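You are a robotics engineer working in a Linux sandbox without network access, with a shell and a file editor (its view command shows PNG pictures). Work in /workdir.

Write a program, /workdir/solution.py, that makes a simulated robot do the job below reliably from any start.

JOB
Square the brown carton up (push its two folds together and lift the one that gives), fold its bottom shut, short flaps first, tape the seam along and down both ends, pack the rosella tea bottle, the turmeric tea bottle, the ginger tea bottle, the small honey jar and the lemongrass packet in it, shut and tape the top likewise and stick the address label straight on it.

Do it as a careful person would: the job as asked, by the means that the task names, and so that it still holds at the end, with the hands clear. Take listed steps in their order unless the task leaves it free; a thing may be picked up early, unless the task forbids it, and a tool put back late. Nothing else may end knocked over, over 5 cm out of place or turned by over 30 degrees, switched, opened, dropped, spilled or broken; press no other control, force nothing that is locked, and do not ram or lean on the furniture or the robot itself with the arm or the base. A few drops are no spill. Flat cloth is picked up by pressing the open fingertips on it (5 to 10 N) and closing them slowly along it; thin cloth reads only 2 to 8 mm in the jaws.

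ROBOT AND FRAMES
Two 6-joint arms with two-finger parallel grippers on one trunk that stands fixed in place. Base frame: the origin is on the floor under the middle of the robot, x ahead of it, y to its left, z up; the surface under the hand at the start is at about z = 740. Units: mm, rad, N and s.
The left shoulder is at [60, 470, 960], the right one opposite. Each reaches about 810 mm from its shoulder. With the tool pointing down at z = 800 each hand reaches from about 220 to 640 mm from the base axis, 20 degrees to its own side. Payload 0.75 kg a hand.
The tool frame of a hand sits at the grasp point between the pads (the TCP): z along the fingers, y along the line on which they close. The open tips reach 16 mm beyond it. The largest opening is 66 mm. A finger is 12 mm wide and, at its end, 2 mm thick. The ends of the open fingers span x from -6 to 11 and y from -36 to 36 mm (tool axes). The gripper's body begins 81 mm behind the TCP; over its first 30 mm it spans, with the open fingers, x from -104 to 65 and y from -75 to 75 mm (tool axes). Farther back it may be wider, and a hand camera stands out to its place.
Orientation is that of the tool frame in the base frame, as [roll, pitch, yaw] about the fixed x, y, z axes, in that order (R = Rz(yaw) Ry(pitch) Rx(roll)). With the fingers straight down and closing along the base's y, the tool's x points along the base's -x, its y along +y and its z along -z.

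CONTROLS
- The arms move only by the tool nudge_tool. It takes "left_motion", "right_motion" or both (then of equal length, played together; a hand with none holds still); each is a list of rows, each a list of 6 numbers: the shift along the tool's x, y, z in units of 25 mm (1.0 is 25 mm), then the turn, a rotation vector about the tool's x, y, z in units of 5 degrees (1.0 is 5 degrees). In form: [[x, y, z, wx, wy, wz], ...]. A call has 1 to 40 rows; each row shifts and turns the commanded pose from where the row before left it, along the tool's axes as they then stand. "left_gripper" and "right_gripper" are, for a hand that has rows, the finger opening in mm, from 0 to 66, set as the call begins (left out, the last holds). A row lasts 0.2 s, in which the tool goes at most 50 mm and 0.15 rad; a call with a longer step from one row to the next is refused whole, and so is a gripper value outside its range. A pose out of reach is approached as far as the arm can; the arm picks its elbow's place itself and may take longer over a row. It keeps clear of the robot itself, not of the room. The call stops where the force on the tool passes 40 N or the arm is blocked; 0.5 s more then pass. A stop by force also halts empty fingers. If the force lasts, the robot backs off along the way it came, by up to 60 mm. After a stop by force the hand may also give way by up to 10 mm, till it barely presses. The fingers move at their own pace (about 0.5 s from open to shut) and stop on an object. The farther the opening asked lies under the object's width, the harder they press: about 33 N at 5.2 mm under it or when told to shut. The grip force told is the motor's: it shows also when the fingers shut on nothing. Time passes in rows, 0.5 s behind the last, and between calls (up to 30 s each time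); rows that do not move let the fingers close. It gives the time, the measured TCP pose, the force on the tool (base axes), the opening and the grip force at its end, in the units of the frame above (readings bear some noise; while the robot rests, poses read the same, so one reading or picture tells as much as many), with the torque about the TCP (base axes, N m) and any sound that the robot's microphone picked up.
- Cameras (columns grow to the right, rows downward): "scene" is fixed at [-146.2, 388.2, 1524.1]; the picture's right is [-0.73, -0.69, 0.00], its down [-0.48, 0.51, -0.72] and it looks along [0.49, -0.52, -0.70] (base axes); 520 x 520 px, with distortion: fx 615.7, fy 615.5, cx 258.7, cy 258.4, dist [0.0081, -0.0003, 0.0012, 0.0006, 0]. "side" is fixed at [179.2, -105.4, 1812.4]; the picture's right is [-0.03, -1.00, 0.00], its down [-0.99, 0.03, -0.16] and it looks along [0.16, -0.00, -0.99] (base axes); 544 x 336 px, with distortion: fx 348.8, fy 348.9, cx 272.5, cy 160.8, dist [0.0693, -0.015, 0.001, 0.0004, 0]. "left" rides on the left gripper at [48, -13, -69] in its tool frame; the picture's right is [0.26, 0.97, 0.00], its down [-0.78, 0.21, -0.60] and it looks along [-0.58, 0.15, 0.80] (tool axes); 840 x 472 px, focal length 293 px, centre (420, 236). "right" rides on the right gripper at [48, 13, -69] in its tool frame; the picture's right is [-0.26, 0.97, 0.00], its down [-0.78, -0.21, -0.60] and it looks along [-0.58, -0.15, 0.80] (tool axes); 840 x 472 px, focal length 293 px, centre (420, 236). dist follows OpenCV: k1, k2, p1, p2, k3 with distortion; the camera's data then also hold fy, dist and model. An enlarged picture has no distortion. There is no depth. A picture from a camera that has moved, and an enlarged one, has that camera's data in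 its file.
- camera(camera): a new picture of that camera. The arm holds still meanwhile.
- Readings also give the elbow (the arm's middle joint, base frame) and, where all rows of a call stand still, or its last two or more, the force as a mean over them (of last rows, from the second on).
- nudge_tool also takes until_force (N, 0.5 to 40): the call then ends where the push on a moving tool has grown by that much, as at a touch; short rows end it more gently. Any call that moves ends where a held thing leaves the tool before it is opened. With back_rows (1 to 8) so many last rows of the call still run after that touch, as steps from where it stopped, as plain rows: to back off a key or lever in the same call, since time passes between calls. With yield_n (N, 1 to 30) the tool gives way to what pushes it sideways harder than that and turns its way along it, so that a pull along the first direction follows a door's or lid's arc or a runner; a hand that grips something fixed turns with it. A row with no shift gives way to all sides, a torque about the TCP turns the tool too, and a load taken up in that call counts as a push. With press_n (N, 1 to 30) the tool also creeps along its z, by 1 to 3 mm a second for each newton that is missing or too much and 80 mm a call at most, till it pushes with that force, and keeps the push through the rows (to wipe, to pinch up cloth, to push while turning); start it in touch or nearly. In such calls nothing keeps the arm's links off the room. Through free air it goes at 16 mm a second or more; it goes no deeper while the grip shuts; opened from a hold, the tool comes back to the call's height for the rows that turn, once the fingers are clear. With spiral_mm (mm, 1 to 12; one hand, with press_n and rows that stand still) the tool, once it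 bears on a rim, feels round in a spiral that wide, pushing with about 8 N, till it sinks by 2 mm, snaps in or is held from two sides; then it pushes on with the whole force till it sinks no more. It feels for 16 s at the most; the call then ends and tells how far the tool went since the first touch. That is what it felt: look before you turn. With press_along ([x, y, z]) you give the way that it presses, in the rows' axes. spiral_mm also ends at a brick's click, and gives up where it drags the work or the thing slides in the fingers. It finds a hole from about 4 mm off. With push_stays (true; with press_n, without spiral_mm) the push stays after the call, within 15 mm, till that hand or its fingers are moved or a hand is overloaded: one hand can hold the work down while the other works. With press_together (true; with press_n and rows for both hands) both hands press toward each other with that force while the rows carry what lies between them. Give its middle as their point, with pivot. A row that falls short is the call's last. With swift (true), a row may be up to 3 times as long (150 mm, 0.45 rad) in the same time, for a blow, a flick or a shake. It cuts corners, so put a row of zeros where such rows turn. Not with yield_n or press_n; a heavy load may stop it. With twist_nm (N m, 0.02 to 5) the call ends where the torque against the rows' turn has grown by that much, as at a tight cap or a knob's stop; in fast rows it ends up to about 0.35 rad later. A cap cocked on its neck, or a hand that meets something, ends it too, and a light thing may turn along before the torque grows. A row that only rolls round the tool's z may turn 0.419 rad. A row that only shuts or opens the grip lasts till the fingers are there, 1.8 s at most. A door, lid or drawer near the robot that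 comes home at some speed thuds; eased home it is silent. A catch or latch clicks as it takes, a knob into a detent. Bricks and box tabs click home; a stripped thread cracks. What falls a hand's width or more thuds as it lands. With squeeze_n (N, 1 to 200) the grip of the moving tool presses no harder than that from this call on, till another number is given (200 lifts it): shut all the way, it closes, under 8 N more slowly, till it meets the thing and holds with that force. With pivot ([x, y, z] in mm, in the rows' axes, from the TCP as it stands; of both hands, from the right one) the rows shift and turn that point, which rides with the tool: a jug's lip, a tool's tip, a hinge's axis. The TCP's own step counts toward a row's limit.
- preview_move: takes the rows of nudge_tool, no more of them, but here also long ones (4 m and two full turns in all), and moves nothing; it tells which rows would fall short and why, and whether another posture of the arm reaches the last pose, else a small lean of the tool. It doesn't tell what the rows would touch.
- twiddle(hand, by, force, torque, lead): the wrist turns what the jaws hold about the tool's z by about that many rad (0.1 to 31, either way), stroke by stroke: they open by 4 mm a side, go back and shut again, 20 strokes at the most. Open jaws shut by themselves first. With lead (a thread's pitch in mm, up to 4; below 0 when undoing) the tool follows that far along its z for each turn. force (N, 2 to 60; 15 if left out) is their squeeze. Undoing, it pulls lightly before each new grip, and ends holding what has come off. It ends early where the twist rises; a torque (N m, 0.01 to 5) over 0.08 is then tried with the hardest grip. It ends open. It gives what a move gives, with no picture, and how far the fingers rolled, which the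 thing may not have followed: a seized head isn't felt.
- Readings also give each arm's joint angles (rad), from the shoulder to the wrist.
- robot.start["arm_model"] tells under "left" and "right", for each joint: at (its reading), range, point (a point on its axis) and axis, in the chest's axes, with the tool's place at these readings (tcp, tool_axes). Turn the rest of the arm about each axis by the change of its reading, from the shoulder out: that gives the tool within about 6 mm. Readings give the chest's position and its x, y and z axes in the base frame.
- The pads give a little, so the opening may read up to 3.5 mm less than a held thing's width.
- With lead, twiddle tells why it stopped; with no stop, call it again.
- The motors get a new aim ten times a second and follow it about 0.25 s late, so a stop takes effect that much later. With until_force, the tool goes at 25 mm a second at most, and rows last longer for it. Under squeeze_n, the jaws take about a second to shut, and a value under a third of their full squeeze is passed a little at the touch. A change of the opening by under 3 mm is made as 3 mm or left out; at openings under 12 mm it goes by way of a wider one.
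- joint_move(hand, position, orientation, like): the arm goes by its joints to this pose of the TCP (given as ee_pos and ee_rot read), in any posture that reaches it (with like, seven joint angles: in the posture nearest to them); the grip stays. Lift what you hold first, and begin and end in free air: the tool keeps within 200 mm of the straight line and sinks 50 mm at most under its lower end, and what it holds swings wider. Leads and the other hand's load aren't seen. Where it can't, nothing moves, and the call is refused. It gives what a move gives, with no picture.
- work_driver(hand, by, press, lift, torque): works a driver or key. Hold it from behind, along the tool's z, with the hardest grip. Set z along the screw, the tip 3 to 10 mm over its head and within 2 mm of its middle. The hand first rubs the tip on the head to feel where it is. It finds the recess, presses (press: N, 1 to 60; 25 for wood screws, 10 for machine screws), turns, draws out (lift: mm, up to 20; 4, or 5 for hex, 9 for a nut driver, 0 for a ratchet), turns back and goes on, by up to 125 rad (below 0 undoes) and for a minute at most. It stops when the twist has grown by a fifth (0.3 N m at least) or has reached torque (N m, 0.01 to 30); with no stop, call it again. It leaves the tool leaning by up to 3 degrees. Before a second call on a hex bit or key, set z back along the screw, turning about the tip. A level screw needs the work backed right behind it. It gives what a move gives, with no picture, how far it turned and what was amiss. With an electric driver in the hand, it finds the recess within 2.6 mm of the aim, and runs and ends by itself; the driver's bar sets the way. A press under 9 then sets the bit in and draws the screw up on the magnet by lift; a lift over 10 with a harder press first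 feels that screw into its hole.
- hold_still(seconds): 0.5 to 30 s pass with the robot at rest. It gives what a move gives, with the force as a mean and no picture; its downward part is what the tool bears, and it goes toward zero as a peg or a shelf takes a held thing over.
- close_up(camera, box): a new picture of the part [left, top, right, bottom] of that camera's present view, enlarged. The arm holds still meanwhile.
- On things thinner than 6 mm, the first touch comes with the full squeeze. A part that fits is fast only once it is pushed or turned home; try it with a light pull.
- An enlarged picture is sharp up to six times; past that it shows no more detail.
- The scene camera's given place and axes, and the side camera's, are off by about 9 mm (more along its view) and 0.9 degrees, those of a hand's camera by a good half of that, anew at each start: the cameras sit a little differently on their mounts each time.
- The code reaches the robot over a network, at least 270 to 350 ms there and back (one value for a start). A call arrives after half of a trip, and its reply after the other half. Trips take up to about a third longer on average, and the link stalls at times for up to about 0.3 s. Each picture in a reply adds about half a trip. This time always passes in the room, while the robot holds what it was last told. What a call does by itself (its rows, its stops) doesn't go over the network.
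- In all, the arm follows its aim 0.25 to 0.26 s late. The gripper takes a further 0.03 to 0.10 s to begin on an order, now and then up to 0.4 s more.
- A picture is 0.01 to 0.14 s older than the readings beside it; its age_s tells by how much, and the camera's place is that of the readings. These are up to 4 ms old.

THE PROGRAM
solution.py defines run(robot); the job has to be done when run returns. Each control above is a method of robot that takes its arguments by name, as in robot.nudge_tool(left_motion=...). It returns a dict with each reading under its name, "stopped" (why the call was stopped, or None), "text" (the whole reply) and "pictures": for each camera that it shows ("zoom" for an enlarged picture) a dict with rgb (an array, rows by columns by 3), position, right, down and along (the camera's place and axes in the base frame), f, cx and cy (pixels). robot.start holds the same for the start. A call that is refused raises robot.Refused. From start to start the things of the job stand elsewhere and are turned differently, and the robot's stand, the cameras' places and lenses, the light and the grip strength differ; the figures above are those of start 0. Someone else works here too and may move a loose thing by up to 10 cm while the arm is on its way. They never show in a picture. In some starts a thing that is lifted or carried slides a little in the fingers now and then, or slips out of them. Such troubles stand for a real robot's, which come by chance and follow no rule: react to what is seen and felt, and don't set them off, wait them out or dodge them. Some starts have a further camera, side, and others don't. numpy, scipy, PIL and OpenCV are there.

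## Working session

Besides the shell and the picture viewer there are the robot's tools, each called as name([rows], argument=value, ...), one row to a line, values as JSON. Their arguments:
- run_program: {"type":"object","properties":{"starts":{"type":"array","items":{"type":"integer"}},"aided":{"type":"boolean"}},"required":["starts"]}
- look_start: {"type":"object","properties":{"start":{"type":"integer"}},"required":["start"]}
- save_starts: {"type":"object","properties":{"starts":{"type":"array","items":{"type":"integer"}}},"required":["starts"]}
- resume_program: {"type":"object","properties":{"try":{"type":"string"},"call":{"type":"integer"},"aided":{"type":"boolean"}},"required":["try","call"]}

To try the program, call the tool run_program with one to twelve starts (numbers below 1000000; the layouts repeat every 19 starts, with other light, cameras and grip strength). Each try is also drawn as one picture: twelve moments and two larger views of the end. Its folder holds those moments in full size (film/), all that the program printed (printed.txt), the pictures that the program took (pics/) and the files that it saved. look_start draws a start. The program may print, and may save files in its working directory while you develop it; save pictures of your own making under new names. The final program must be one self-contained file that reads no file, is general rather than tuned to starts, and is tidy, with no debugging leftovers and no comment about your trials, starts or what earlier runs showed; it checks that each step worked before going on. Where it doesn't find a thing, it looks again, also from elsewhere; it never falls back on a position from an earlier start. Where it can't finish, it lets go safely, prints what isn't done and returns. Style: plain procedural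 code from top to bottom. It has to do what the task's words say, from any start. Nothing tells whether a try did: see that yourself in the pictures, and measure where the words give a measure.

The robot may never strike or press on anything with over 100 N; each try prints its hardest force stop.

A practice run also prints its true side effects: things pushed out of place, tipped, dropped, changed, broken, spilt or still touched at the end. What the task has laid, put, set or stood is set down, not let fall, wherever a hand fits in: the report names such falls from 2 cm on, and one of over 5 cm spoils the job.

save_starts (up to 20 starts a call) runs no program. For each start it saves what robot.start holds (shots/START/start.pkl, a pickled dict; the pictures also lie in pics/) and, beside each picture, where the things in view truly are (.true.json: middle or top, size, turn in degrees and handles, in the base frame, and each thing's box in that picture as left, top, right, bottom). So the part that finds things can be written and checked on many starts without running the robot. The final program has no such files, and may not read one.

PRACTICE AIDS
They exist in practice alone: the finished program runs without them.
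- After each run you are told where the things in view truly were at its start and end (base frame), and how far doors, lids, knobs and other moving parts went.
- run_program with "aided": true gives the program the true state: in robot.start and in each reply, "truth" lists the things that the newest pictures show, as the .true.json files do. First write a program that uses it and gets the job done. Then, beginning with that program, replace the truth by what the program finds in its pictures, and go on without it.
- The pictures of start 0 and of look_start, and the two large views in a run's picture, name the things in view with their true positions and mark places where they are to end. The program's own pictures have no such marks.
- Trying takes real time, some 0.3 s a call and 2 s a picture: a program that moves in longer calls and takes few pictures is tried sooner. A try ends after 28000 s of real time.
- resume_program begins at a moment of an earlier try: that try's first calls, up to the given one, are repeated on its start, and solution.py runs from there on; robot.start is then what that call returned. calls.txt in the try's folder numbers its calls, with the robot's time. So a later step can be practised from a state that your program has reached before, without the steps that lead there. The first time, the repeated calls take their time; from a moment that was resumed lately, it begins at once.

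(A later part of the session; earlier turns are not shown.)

View /tmp/a.png

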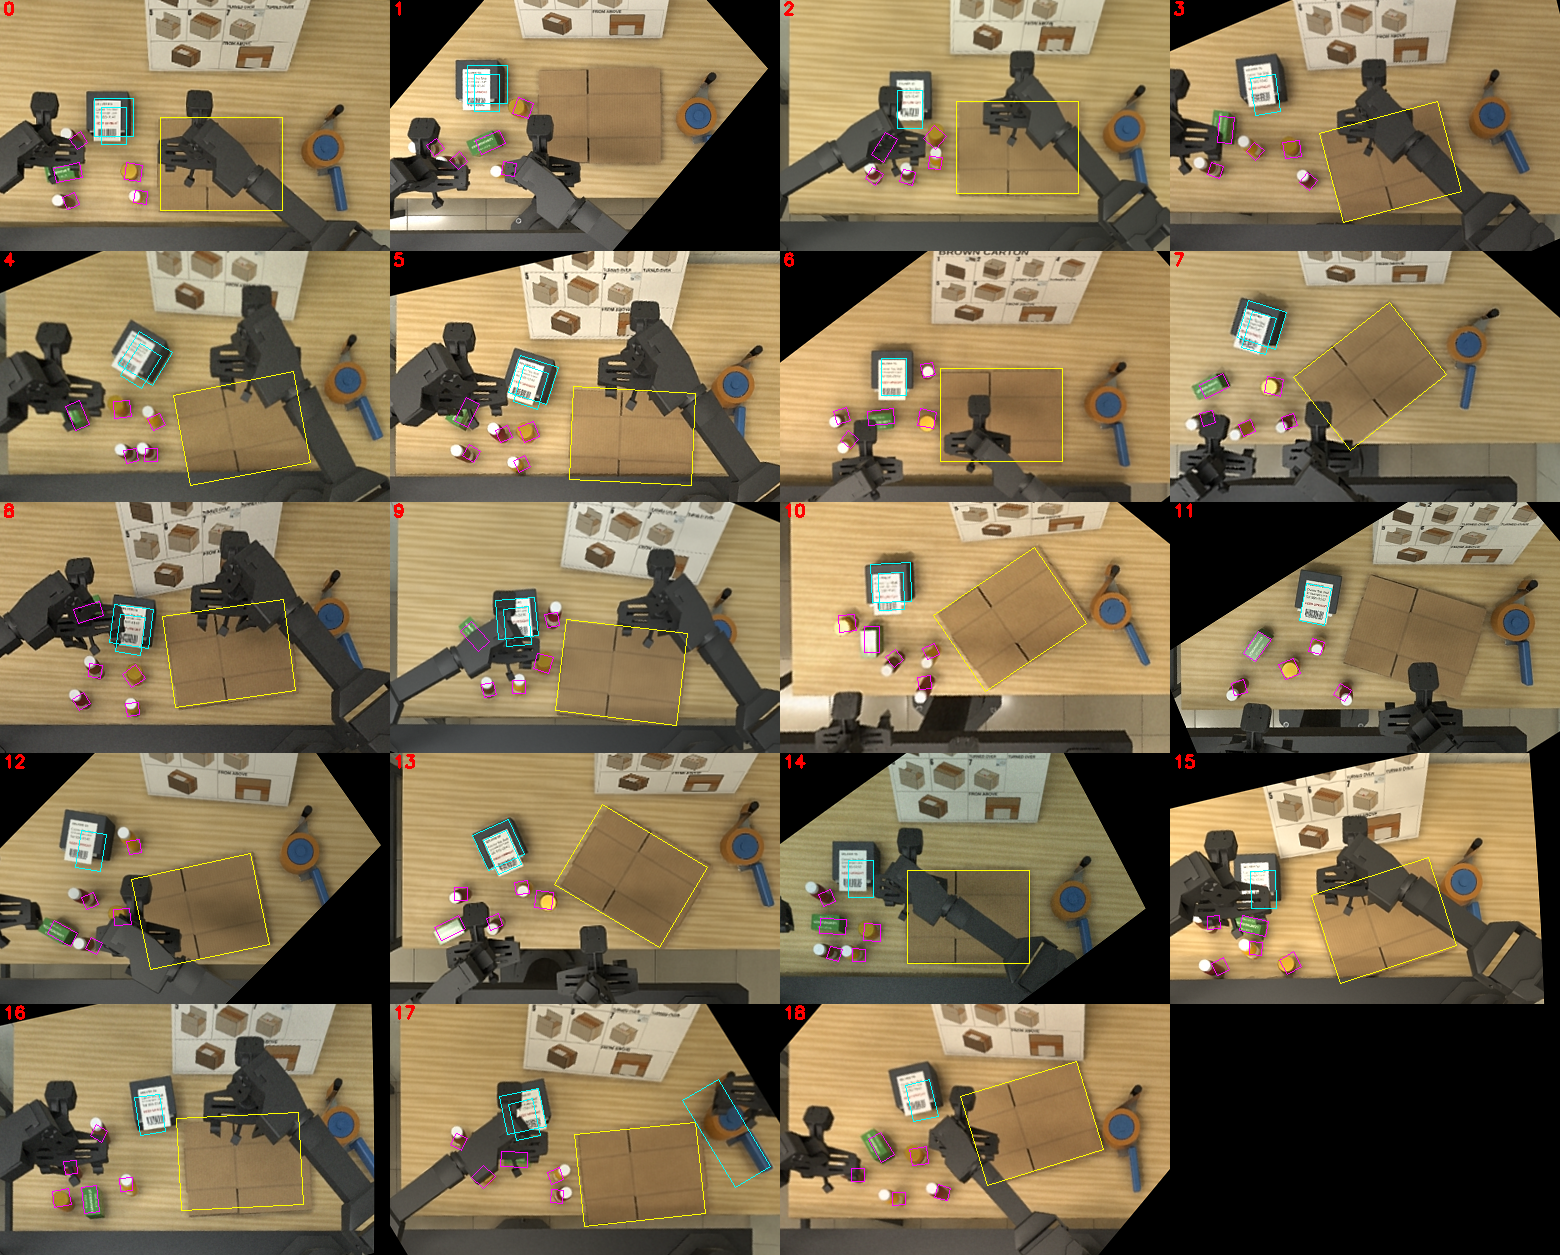

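```bash
cd /workdir/dev && ls && cat lib.py && cat common.py sq.py st.py e22.py
```

```text
build.sh
cal.py
cal0.py
cal10.pkl
cal14.pkl
cal19.pkl
cal5.pkl
cals.py
cam.py
chk.py
common.py
dbg.py
dry.py
e1.py
e10.py
e11.py
e12.py
e13.py
e14.py
e15.py
e16.py
e17.py
e18.py
e19.py
e2.py
e20.py
e21.py
e22.py
e3.py
e4.py
e5.py
e6.py
e7.py
e8.py
e9.py
fit.py
fit2.py
fit3.py
fit4.py
fit5.py
fit6.py
ids.py
lay.py
lib.py
lib_old.py
log
mkcal.py
mkid.py
mkres.py
mont.py
off.py
ov.py
plat.py
rec.py
res.py
sq.py
st.py
t1.py
t2.py
t3.py
t4.py
tail.py
tour.pkl
tour.py
vis0.py
import math
import numpy as np
import cv2
from scipy.spatial.transform import Rotation as Rot

TABLE = 740.0
X, Y, Z = np.eye(3)
rad = math.radians
deg = math.degrees
G = {"cmd": {}, "aim": {}, "way": {}, "push": {}, "load": {"left": None, "right": None}, "now": None, "robot": None,
     "zero": {"left": np.zeros(6), "right": np.zeros(6)},
     "mount": {camera: np.zeros(6) for camera in ("left", "right", "scene", "side")}}
SHOULDER = {"left": np.array([60.0, 470.0, 960.0]), "right": np.array([60.0, -470.0, 960.0])}


class Trouble(Exception):
    pass


def unit(v):
    v = np.asarray(v, float)
    return v / np.linalg.norm(v)


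def rotv(axis, angle):
    return Rot.from_rotvec(unit(axis) * angle).as_matrix()


def pose(p, R=None):
    T = np.eye(4)
    T[:3, 3] = p
    if R is not None:
        T[:3, :3] = R
    return T


def at(T, p):
    return np.asarray(p, float) @ T[:3, :3].T + T[:3, 3]


def inv(T):
    return pose(-T[:3, :3].T @ T[:3, 3], T[:3, :3].T)


def shifted(T, d):
    return pose(T[:3, 3] + np.asarray(d, float), T[:3, :3])


def axes(z, x):
    """Tool axes with the fingers along z and the camera's side toward x."""
    z = unit(z)
    x = unit(np.asarray(x, float) - np.dot(x, z) * z)
    return np.column_stack([x, np.cross(z, x), z])


def down(heading, lean=0.0):
    """Fingers down, the back of the hand toward heading, the tips leaning that way."""
    h = np.array([math.cos(heading), math.sin(heading), 0.0])
    return axes(-Z * math.cos(lean) + h * math.sin(lean), -h * math.cos(lean) - Z * math.sin(lean))


def blend(A, B, t):
    w = Rot.from_matrix(A[:3, :3].T @ B[:3, :3]).as_rotvec()
    return pose(A[:3, 3] + t * (B[:3, 3] - A[:3, 3]), A[:3, :3] @ Rot.from_rotvec(w * t).as_matrix())


def turn_between(A, B):
    return Rot.from_matrix(A[:3, :3].T @ B[:3, :3]).magnitude()


def Rx(a):
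    c, s = math.cos(a), math.sin(a)
    return np.array([[1, 0, 0], [0, c, -s], [0, s, c]])


def Ry(a):
    c, s = math.cos(a), math.sin(a)
    return np.array([[c, 0, s], [0, 1, 0], [-s, 0, c]])


def Rz(a):
    c, s = math.cos(a), math.sin(a)
    return np.array([[c, -s, 0], [s, c, 0], [0, 0, 1]])


UPPER, FORE, HAND, BEND = 305.9, 300.0, 199.7, 0.1974
LIMITS = np.array([[-3.054, 3.054], [-1.815, 1.221], [0.2, 3.106], [-3.054, 3.054], [-1.832, 2.199], [-3.054, 3.054]])
STIFFNESS = np.array([67.0, 200.0, 240.0, 80.0, 140.0, 10.0])
TOOL = np.array([[0, 0, 1], [0, 1, 0], [-1, 0, 0]], float)


def fk(hand, q):
    """Tool pose, elbow and wrist for the six joint angles."""
    s = -1 if hand == "left" else 1
    R = Rz(s * q[0])
    elbow = SHOULDER[hand] + R @ Ry(q[1] + BEND) @ Z * UPPER
    R = R @ Ry(q[1] + q[2] - math.pi / 2)
    wrist = elbow + R @ X * FORE
    R = R @ Rx(s * q[3]) @ Ry(q[4]) @ Rx(s * q[5])
    return pose(wrist + R @ X * HAND, R @ TOOL), elbow, wrist


def ik(hand, T, flip=False):
    """Joint angles (elbow up) for a tool pose, or None where the wrist cannot get there."""
    s = -1 if hand == "left" else 1
    w = T[:3, 3] - T[:3, 2] * HAND - SHOULDER[hand]
    d = np.linalg.norm(w)
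    if not 60 < d < UPPER + FORE:
        return None
    heading = math.atan2(w[1], w[0])
    up = math.atan2(math.hypot(w[0], w[1]), w[2]) - math.acos((UPPER ** 2 + d * d - FORE ** 2) / (2 * UPPER * d))
    q1 = up - BEND
    q2 = math.pi - math.acos((UPPER ** 2 + FORE ** 2 - d * d) / (2 * UPPER * FORE)) + BEND
    M = (Rz(heading) @ Ry(q1 + q2 - math.pi / 2)).T @ T[:3, :3] @ TOOL.T
    k = -1 if flip else 1
    q4 = k * math.acos(np.clip(M[0, 0], -1, 1))
    q3 = math.atan2(k * M[1, 0], -k * M[2, 0])
    q5 = math.atan2(k * M[0, 1], k * M[0, 2])
    return np.array([s * heading, q1, q2, s * q3, q4, s * q5])


def within(q, margin):
    return (q > LIMITS[:, 0] + margin).all() and (q < LIMITS[:, 1] - margin).all()


def follow(hand, poses, q, margin=0.02):
    """The joints along a path from q on, or None if it leaves their range or makes the wrist jump."""
    out = []
    for T in poses:
        options = [a for a in (ik(hand, T), ik(hand, T, True)) if a is not None]
        if not options:
            return None
        new = min(options, key=lambda a: np.abs(a - q).sum())
        if np.abs(new - q).max() > 1.2 or not within(new - G["zero"][hand], margin):
            G["why"] = (len(out), q.round(2).tolist(), new.round(2).tolist())
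            return None
        q = new
        out.append(q)
    return np.array(out)


def read_joints(hand):
    return np.delete(np.array(G["now"][hand + "_joint angles"]), 2)


def read_tool(hand):
    now = G["now"]
    return pose(now[hand + "_ee_pos"], Rot.from_euler("xyz", now[hand + "_ee_rot"]).as_matrix())


def joints(hand):
    return read_joints(hand) + G["zero"][hand]


def tool(hand):
    """Where the tool truly is: its reading, corrected by the joints' zeros."""
    return fk(hand, joints(hand))[0] @ inv(fk(hand, read_joints(hand))[0]) @ read_tool(hand)


def force(hand):
    return np.array(G["now"][hand + "_contact_force"])


def gap(hand):
    return G["now"][hand + "_finger_gap"]


def call(name, **args):
    reply = getattr(G["robot"], name)(**args)
    if "left_ee_pos" in reply:
        G["now"] = reply
    G["last"] = reply
    return reply


def jacobian(hand, q, point=(0, 0, 0)):
    """How a point that rides with the tool shifts (mm) and turns for each joint's turn."""
    T = fk(hand, q)[0]
    moved = [fk(hand, q + 1e-5 * e)[0] for e in np.eye(6)]
    return np.array([np.r_[at(M, point) - at(T, point), Rot.from_matrix(M[:3, :3] @ T[:3, :3].T).as_rotvec()] for M in moved]).T / 1e-5


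def lag(hand, q, way):
    """How far the joints rest off their command, by sag and friction, after turning that way (-1 to 1)."""
    T, elbow, wrist = fk(hand, q)
    turn = q[0] * (-1 if hand == "left" else 1)
    e, w, t = ((p - SHOULDER[hand]) @ [math.cos(turn), math.sin(turn), 0] for p in (elbow, wrist, T[:3, 3]))
    upper, fore = (0.5 * e + w + 0.3 * t) / 1.8, (w + 0.4 * t) / 1.4 - e
    sag = np.array([0, 52e-6 * upper, 24e-6 * fore, 0, 0, 0])
    friction = np.array([0.0025, 38e-6 * abs(upper), 24e-6 * abs(fore), 0.002, 0.0035, 0.001])
    return sag - friction * way


def give(hand, q, push):
    """The joints' lead that makes the tool push with that force (N), its load's weight borne."""
    torque = jacobian(hand, q)[:3].T @ push if np.any(push) else np.zeros(6)
    if G["load"][hand]:
        weight, point = G["load"][hand]
        torque += jacobian(hand, q, point)[2] * weight
    return torque / 1000 / STIFFNESS


def count(a, b, step, turn):
    return max(1, math.ceil(np.linalg.norm(b[:3, 3] - a[:3, 3]) / step), math.ceil(turn_between(a, b) / turn))


def rows(start, poses):
    out = []
    for T in poses:
        D = inv(start) @ T
        out.append([float(v) for v in np.r_[D[:3, 3] / 25, Rot.from_matrix(D[:3, :3]).as_rotvec() / rad(5)]])
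        start = T
    return out


def per_hand(value, hand, default=None):
    return value.get(hand, default) if isinstance(value, dict) else default if value is None else value


def move(left=None, right=None, step=25.0, turn=0.11, grip=None, push=None, rest=0, **options):
    """Straight moves through the given poses; two hands' lists are played side by side.

    The commands lead the poses by the joints' sag and friction and by what the push at the end takes."""
    goals = {h: g if isinstance(g, list) else [g] for h, g in (("left", left), ("right", right)) if g is not None}
    poses = {h: [G["aim"][h]] for h in goals}
    for i in range(max(len(g) for g in goals.values())):
        ends = {h: (poses[h][-1], g[min(i, len(g) - 1)]) for h, g in goals.items()}
        n = max(count(a, b, step, turn) for a, b in ends.values())
        for h, (a, b) in ends.items():
            poses[h] += [blend(a, b, (k + 1) / n) for k in range(n)]
    plan = {}
    for h in goals:
        qs = follow(h, poses[h] + [poses[h][-1]] * rest, joints(h))
        if qs is None:
            raise Trouble(f"the {h} hand cannot reach {np.round(poses[h][-1][:3, 3])}")
        way, before, after = G["way"][h], G["push"][h], np.array(per_hand(push, h, np.zeros(3)), float)
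        plan[h] = []
        for k in range(1, len(qs)):
            way = np.clip(way + (qs[k] - qs[k - 1]) / 0.001, -1, 1)
            now = before + (after - before) * min(1, k / min(3, len(qs) - 1))
            q = qs[k] - lag(h, qs[k], way) + give(h, qs[k], now) - G["zero"][h]
            plan[h].append((fk(h, q)[0], fk(h, qs[k])[0], way, now))
    for i in range(0, len(plan[h]), 40):
        args = dict(options)
        for h in plan:
            args[h + "_motion"] = rows(G["cmd"][h], [p[0] for p in plan[h][i:i + 40]])
            if per_hand(grip, h) is not None:
                args[h + "_gripper"] = float(per_hand(grip, h))
        reply = call("nudge_tool", **args)
        reply["stopped"] = reply["stopped"] or next((k for k in reply if "out of reach" in k), None)
        if reply["stopped"]:
            forget()
            return reply["stopped"]
        for h in plan:
            G["cmd"][h], G["aim"][h], G["way"][h], G["push"][h] = plan[h][i:i + 40][-1]
    return None


def forget():
    """After a stop the commands are where the hands are."""
    for h in SHOULDER:
        G["cmd"][h], G["aim"][h], G["way"][h], G["push"][h] = read_tool(h), tool(h), np.zeros(6), np.zeros(3)


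def mv(hand, goal, **options):
    return move(**{hand: goal}, **options)


def rel(hand, shift, **options):
    return mv(hand, shifted(G["aim"][hand], shift), **options)


def arc(hand, goal):
    """Poses from the present aim to the goal with the joints turning evenly."""
    a, b = ik(hand, G["aim"][hand]), ik(hand, goal)
    if a is None or b is None:
        raise Trouble(f"the {hand} hand cannot reach {np.round(goal[:3, 3])}")
    n = max(1, math.ceil(np.abs(b - a).max() / 0.1))
    return [fk(hand, a + (b - a) * (i + 1) / n)[0] for i in range(n)]


def travel(left=None, right=None, **options):
    goals = {h: arc(h, g) for h, g in (("left", left), ("right", right)) if g is not None}
    return move(**goals, step=36, turn=0.12, **options)


def swing(hand, T, flip=False):
    q = ik(hand, T, flip)
    way = np.sign(q - joints(hand))
    q = q - lag(hand, q, way) - G["zero"][hand]
    C = fk(hand, q)[0]
    call("joint_move", hand=hand, position=[float(v) for v in C[:3, 3]],
         orientation=[float(v) for v in Rot.from_matrix(C[:3, :3]).as_euler("xyz")],
         like=[float(v) for v in np.insert(q, 2, 0)])
    G["cmd"][hand], G["aim"][hand], G["way"][hand], G["push"][hand] = C, T, way, np.zeros(3)


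def begin(robot):
    G["robot"] = robot
    G["now"] = G["last"] = robot.start
    if "left_ee_pos" not in robot.start:
        call("hold_still", seconds=0.5)
    forget()
def tip(p,z,R): return pose(np.r_[p[:2],z]-16*R[:,2],R)
def CF():
    c=truth('brown carton'); return pose(c['centre'],Rz(rad(c['yaw'])))
def gs(tag):
    st(tag,['right']); g=truth('tape gun')
    if g: print('   gun',g['centre'],g['yaw'],g['tilt'],g['handles'])
    for n,t in truth().items():
        if 'tape' in n and 'gun' not in n: print('   ',t)
def feel(hand,T,depth=8):
    """lower onto a surface expected at T; returns offset of touch from T"""
    mv(hand,[shifted(T,[0,0,12]),shifted(T,[0,0,-depth])],step=6)
    return tool(hand)[2,3]-T[2,3]
def touch(hand,T,depth=6,above=14):
    """Lower onto a surface expected at T; returns how far above T the tool came to rest."""
    mv(hand,shifted(T,[0,0,above]),step=15)
    mv(hand,shifted(T,[0,0,-depth]),step=3)
    return tool(hand)[2,3]-T[2,3]
def settle(hand,T,tol=1.0,mask=(1,1,1)):
    """Go to T and correct the aim by the readings; returns the aim's offset."""
    off=np.zeros(3)
    for _ in range(3):
        mv(hand,shifted(T,off),step=6)
        e=(T[:3,3]-tool(hand)[:3,3])*mask
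        if np.abs(e).max()<tol: break
        off+=e
    return off
def start2():
    swing('left',pose([330,150,950],down(rad(-60)))); swing('right',pose([350,-300,950],down(rad(30))))
def finger(p,z,R,side,w=66):
    """pose with the tip of one finger (side = +-1 along tool y) at p"""
    return pose(np.r_[p[:2],z]-R@[0,side*w/2,16],R)
def ang(name):
    t=truth(name); return t['now'] if t else None
CORNER=np.array([-6,0,16.])
def folds(th,ps):
    th,ps=rad(th),rad(ps)
    return 220*np.array([0,math.cos(ps),math.sin(ps)]), 150*np.array([0,-math.cos(th-ps),math.sin(th-ps)])
def crack(hover=4.5,leanL=12,leanR=22,F=18):
    start2(); C=CF()
    RL=down(rad(-90),rad(leanL)); RR=down(rad(90),rad(leanR))
    travel(left=tip(at(C,[-121,0,0]),870,RL),right=tip(at(C,[276,0,0]),790,RR),grip=0)
    T=tip(at(C,[-121,0,0]),740+6*math.sin(rad(leanL)),RL); dl=touch('left',T,4)
    L0=shifted(T,[0,0,dl-2]); mv('left',L0)
    z0=740+6*math.sin(rad(leanR))
    T=tip(at(C,[276,0,0]),z0,RR); dz=touch('right',T,2)
    off=settle('right',tip(at(C,[271,0,0]),z0+dz+hover,RR),0.6)
    R0=shifted(tip(at(C,[254,0,0]),z0+dz+hover,RR),off)
    mv('right',R0,step=3)
    for f in (F/2,F):
        move(left=L0,right=R0,push={'left':[0,-0.85*f,-7],'right':[0,f,0]},rest=2)
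    mv('right',shifted(R0,[0,3,35]),push=[0,F,0],step=3); st('lift'); cs()
    a0,c0=folds(16.4,0)
    G['A0']=at(tool('left'),CORNER)-a0; G['C0']=at(tool('right'),CORNER)-c0
def squeeze(th,ps,ll,lr,F,dy=0):
    a,c=folds(th,ps); A=G['A0']+a+[0,dy,0]; C=G['C0']+c+[0,dy,0]; d=unit(A-C)*F
    RL=down(rad(-90),rad(ll)); RR=down(rad(90),rad(lr))
    move(left=pose(A-RL@CORNER,RL),right=pose(C-RR@CORNER,RR),push={'left':-d,'right':d},step=8,turn=0.04); st(f'{th},{ps}'); cs()
HANDS=(('left',1),('right',-1))
def look(n,P=None,r=240):
    zoom(n,[350,-170,850] if P is None else P,r); cs(n)
def flatten(top,hold):
    crack()
    for a in ((30,4,18,22,14,-20),(45,6,28,20,11,-50),(60,6,40,20,8,-85),(75,6,46,20,6,-120),(84,4,50,20,5,-150)): squeeze(*a)
    RR=down(rad(90),rad(20))
    def go(th,F):
        C=G['C0']+folds(th,0)[1]+[0,-150,0]
        mv('right',pose(C-RR@CORNER,RR),push=F,step=8); st(f'{th}',['right']); cs()
    go(88,[0,4,-12])
    rel('left',[0,90,60]); cs('left off')
    for th,F in ((100,[0,3,-12]),(115,[0,2,-11]),(top,[0,0,-9])): go(th,F)
    call('hold_still',seconds=hold); cs('held')
    go(115,[0,0,-4]); go(100,[0,0,-1]); go(88,[0,0,0])
    rel('right',[0,-25,25],step=8); look('z1')
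def clamp(c,yaw,phi,inc,off,half=113,skew=rad(-45)):
    """poses of both hands on the short walls; c carton middle, off grip point in the carton's (rotating) frame"""
    B=Rz(yaw)@Ry(phi); out={}
    for h,s in HANDS:
        R=B@Ry(skew)@down(-s*math.pi/2,math.pi/2-inc)
        out[h]=pose(c+B@(np.array(off)+[0,s*half,0])-R@[-6*np.clip(inc/0.15,-1,1),0,16],R)
    return out
def squeezing(yaw,F): return {h:Rz(yaw)@[0,-s*F,0] for h,s in HANDS}
def stand(goal,F=7):
    t=truth('brown carton'); yaw=rad(t['yaw']+90); th=rad(ang('left wall') or 90)
    c=np.array(t['centre'])+Rz(yaw)@[0,-75*math.cos(th),74]
    off=[-5,0,20]; inc=rad(35)
    a=clamp(c,yaw,0,inc,off,140)
    travel(**{h:shifted(T,[0,0,110]) for h,T in a.items()},grip=66)
    move(**a); move(**clamp(c,yaw,0,inc,off,113),step=8); st('near'); cs()
    move(**clamp(c,yaw,0,inc,off,110),push=squeezing(yaw,F),rest=4); st('clamp'); look('z1')
    move(**clamp(c+[0,0,50],yaw,0,inc,off,110),push=squeezing(yaw,F),step=10); st('lift'); cs()
    top=np.array([goal[0],goal[1],925.])
    path=[clamp(c+[0,0,50]+(top-c-[0,0,50])*min(1,k/6),yaw*(1-k/9),rad(10*k),inc,off,110) for k in range(1,10)]
    move(**{h:[p[h] for p in path] for h,s in HANDS},push=squeezing(0,F),step=15,turn=0.09); st('turned'); look('z2')
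    e=np.array([goal[0],goal[1],879.])
    move(**clamp(e,0,rad(90),inc,off,110),push=squeezing(0,F),step=8); st('down'); cs()
    move(**clamp(e,0,rad(90),inc,off,140),step=8); look('z3'); print(truth('brown carton'),truth('inside'))
def BOX(rim=946):
    """frame at the middle of the rim, y along the seam"""
    t=truth('inside')
    yaw=(t['yaw']+180)%180-90
    return pose([t['top'][0],t['top'][1],rim],Rz(rad(yaw)))
def short_pose(B,s,phi,r,lean,clear=0):
    R=down(-s*math.pi/2,lean)
    d=np.array([0,-s*math.sin(phi),math.cos(phi)]); n=np.array([0,s*math.cos(phi),math.sin(phi)])
    p=np.array([0,s*106.5,-3.5])+r*d+(3.5+clear+6*abs(n@R[:,0]))*n
    return B@pose(p-16*R[:,2],R),-B[:3,:3]@n
def shorts(B,top=135,hold=8,r=42,F=4):
    def go(phis,lean,F,clear=0,**k):
        P={h:[short_pose(B,s,rad(p),r,rad(lean),clear) for p in phis] for h,s in HANDS}
        move(**{h:[p[0] for p in P[h]] for h in P},push={h:P[h][-1][1]*F for h in P},**k); st(f's{phis[-1]}'); cs()
    go([0],45,0,25,grip=0)
    go([0],45,0,2,step=8)
    go([10,20,30],42,2,step=6); go([45,60],36,F,step=6); go([75,90],30,F,step=6); go([105,120,top],25,F,step=6)
    look('z4'); call('hold_still',seconds=hold); cs('held')
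    go([120,100,80],25,0,step=8)
    move(**{h:shifted(G['aim'][h],B[:3,:3]@[0,s*70,70]) for h,s in HANDS}); look('z5')
def run(robot):
    resume(robot); cached(14); call('hold_still',seconds=0.5)
    t=truth('brown carton'); yaw=rad(t['yaw']+90); th=rad(ang('left wall') or 90)
    c0=np.array(t['centre'])+Rz(yaw)@[0,-150*math.cos(th),76]
    de=rad(30); R0=Ry(rad(10))@axes([math.cos(de),-math.sin(de),0],Y)
    def hand(c,yaw,phi,back=0):
        B=pose(c,Rz(yaw)@Ry(phi)); return B@pose([-130,15,77],R0)@pose([0,0,-back])
    rel('left',[0,20,130]); rel('right',[-20,-60,80])
    travel(left=shifted(hand(c0,yaw,0,45),[0,0,110]),grip=40); st('above')
    mv('left',hand(c0,yaw,0,45),step=12); st('before'); snap('l0','left')
    mv('left',hand(c0,yaw,0),step=8); st('in'); cs()
    rel('left',[0,0,0],grip=0,rest=4); st('pinch'); look('z0')
    G['load']['left']=(1.1,[0,0,110])
    goal=np.array([310,-15,0.]); path=[]
    for k in range(0,10):
        phi=rad(10*k); s=k/9
        c=c0*(1-s)+goal*s; c[2]=740+78*math.cos(phi)+140*math.sin(phi)+30
        path.append(hand(c,yaw*(1-s),phi))
    for a,b in((0,1),(1,5),(5,10)):
        mv('left',path[a:b],step=15,turn=0.08); st(b); look(f'z{b}')
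    mv('left',hand(goal+[0,0,880],0,rad(90)),step=6); st('down'); cs()
    G['load']['left']=None
    rel('left',[0,0,0],grip=30,rest=4); mv('left',hand(goal+[0,0,880],0,rad(90),60),step=10); look('z11'); print(truth('brown carton'),truth('inside'))
```

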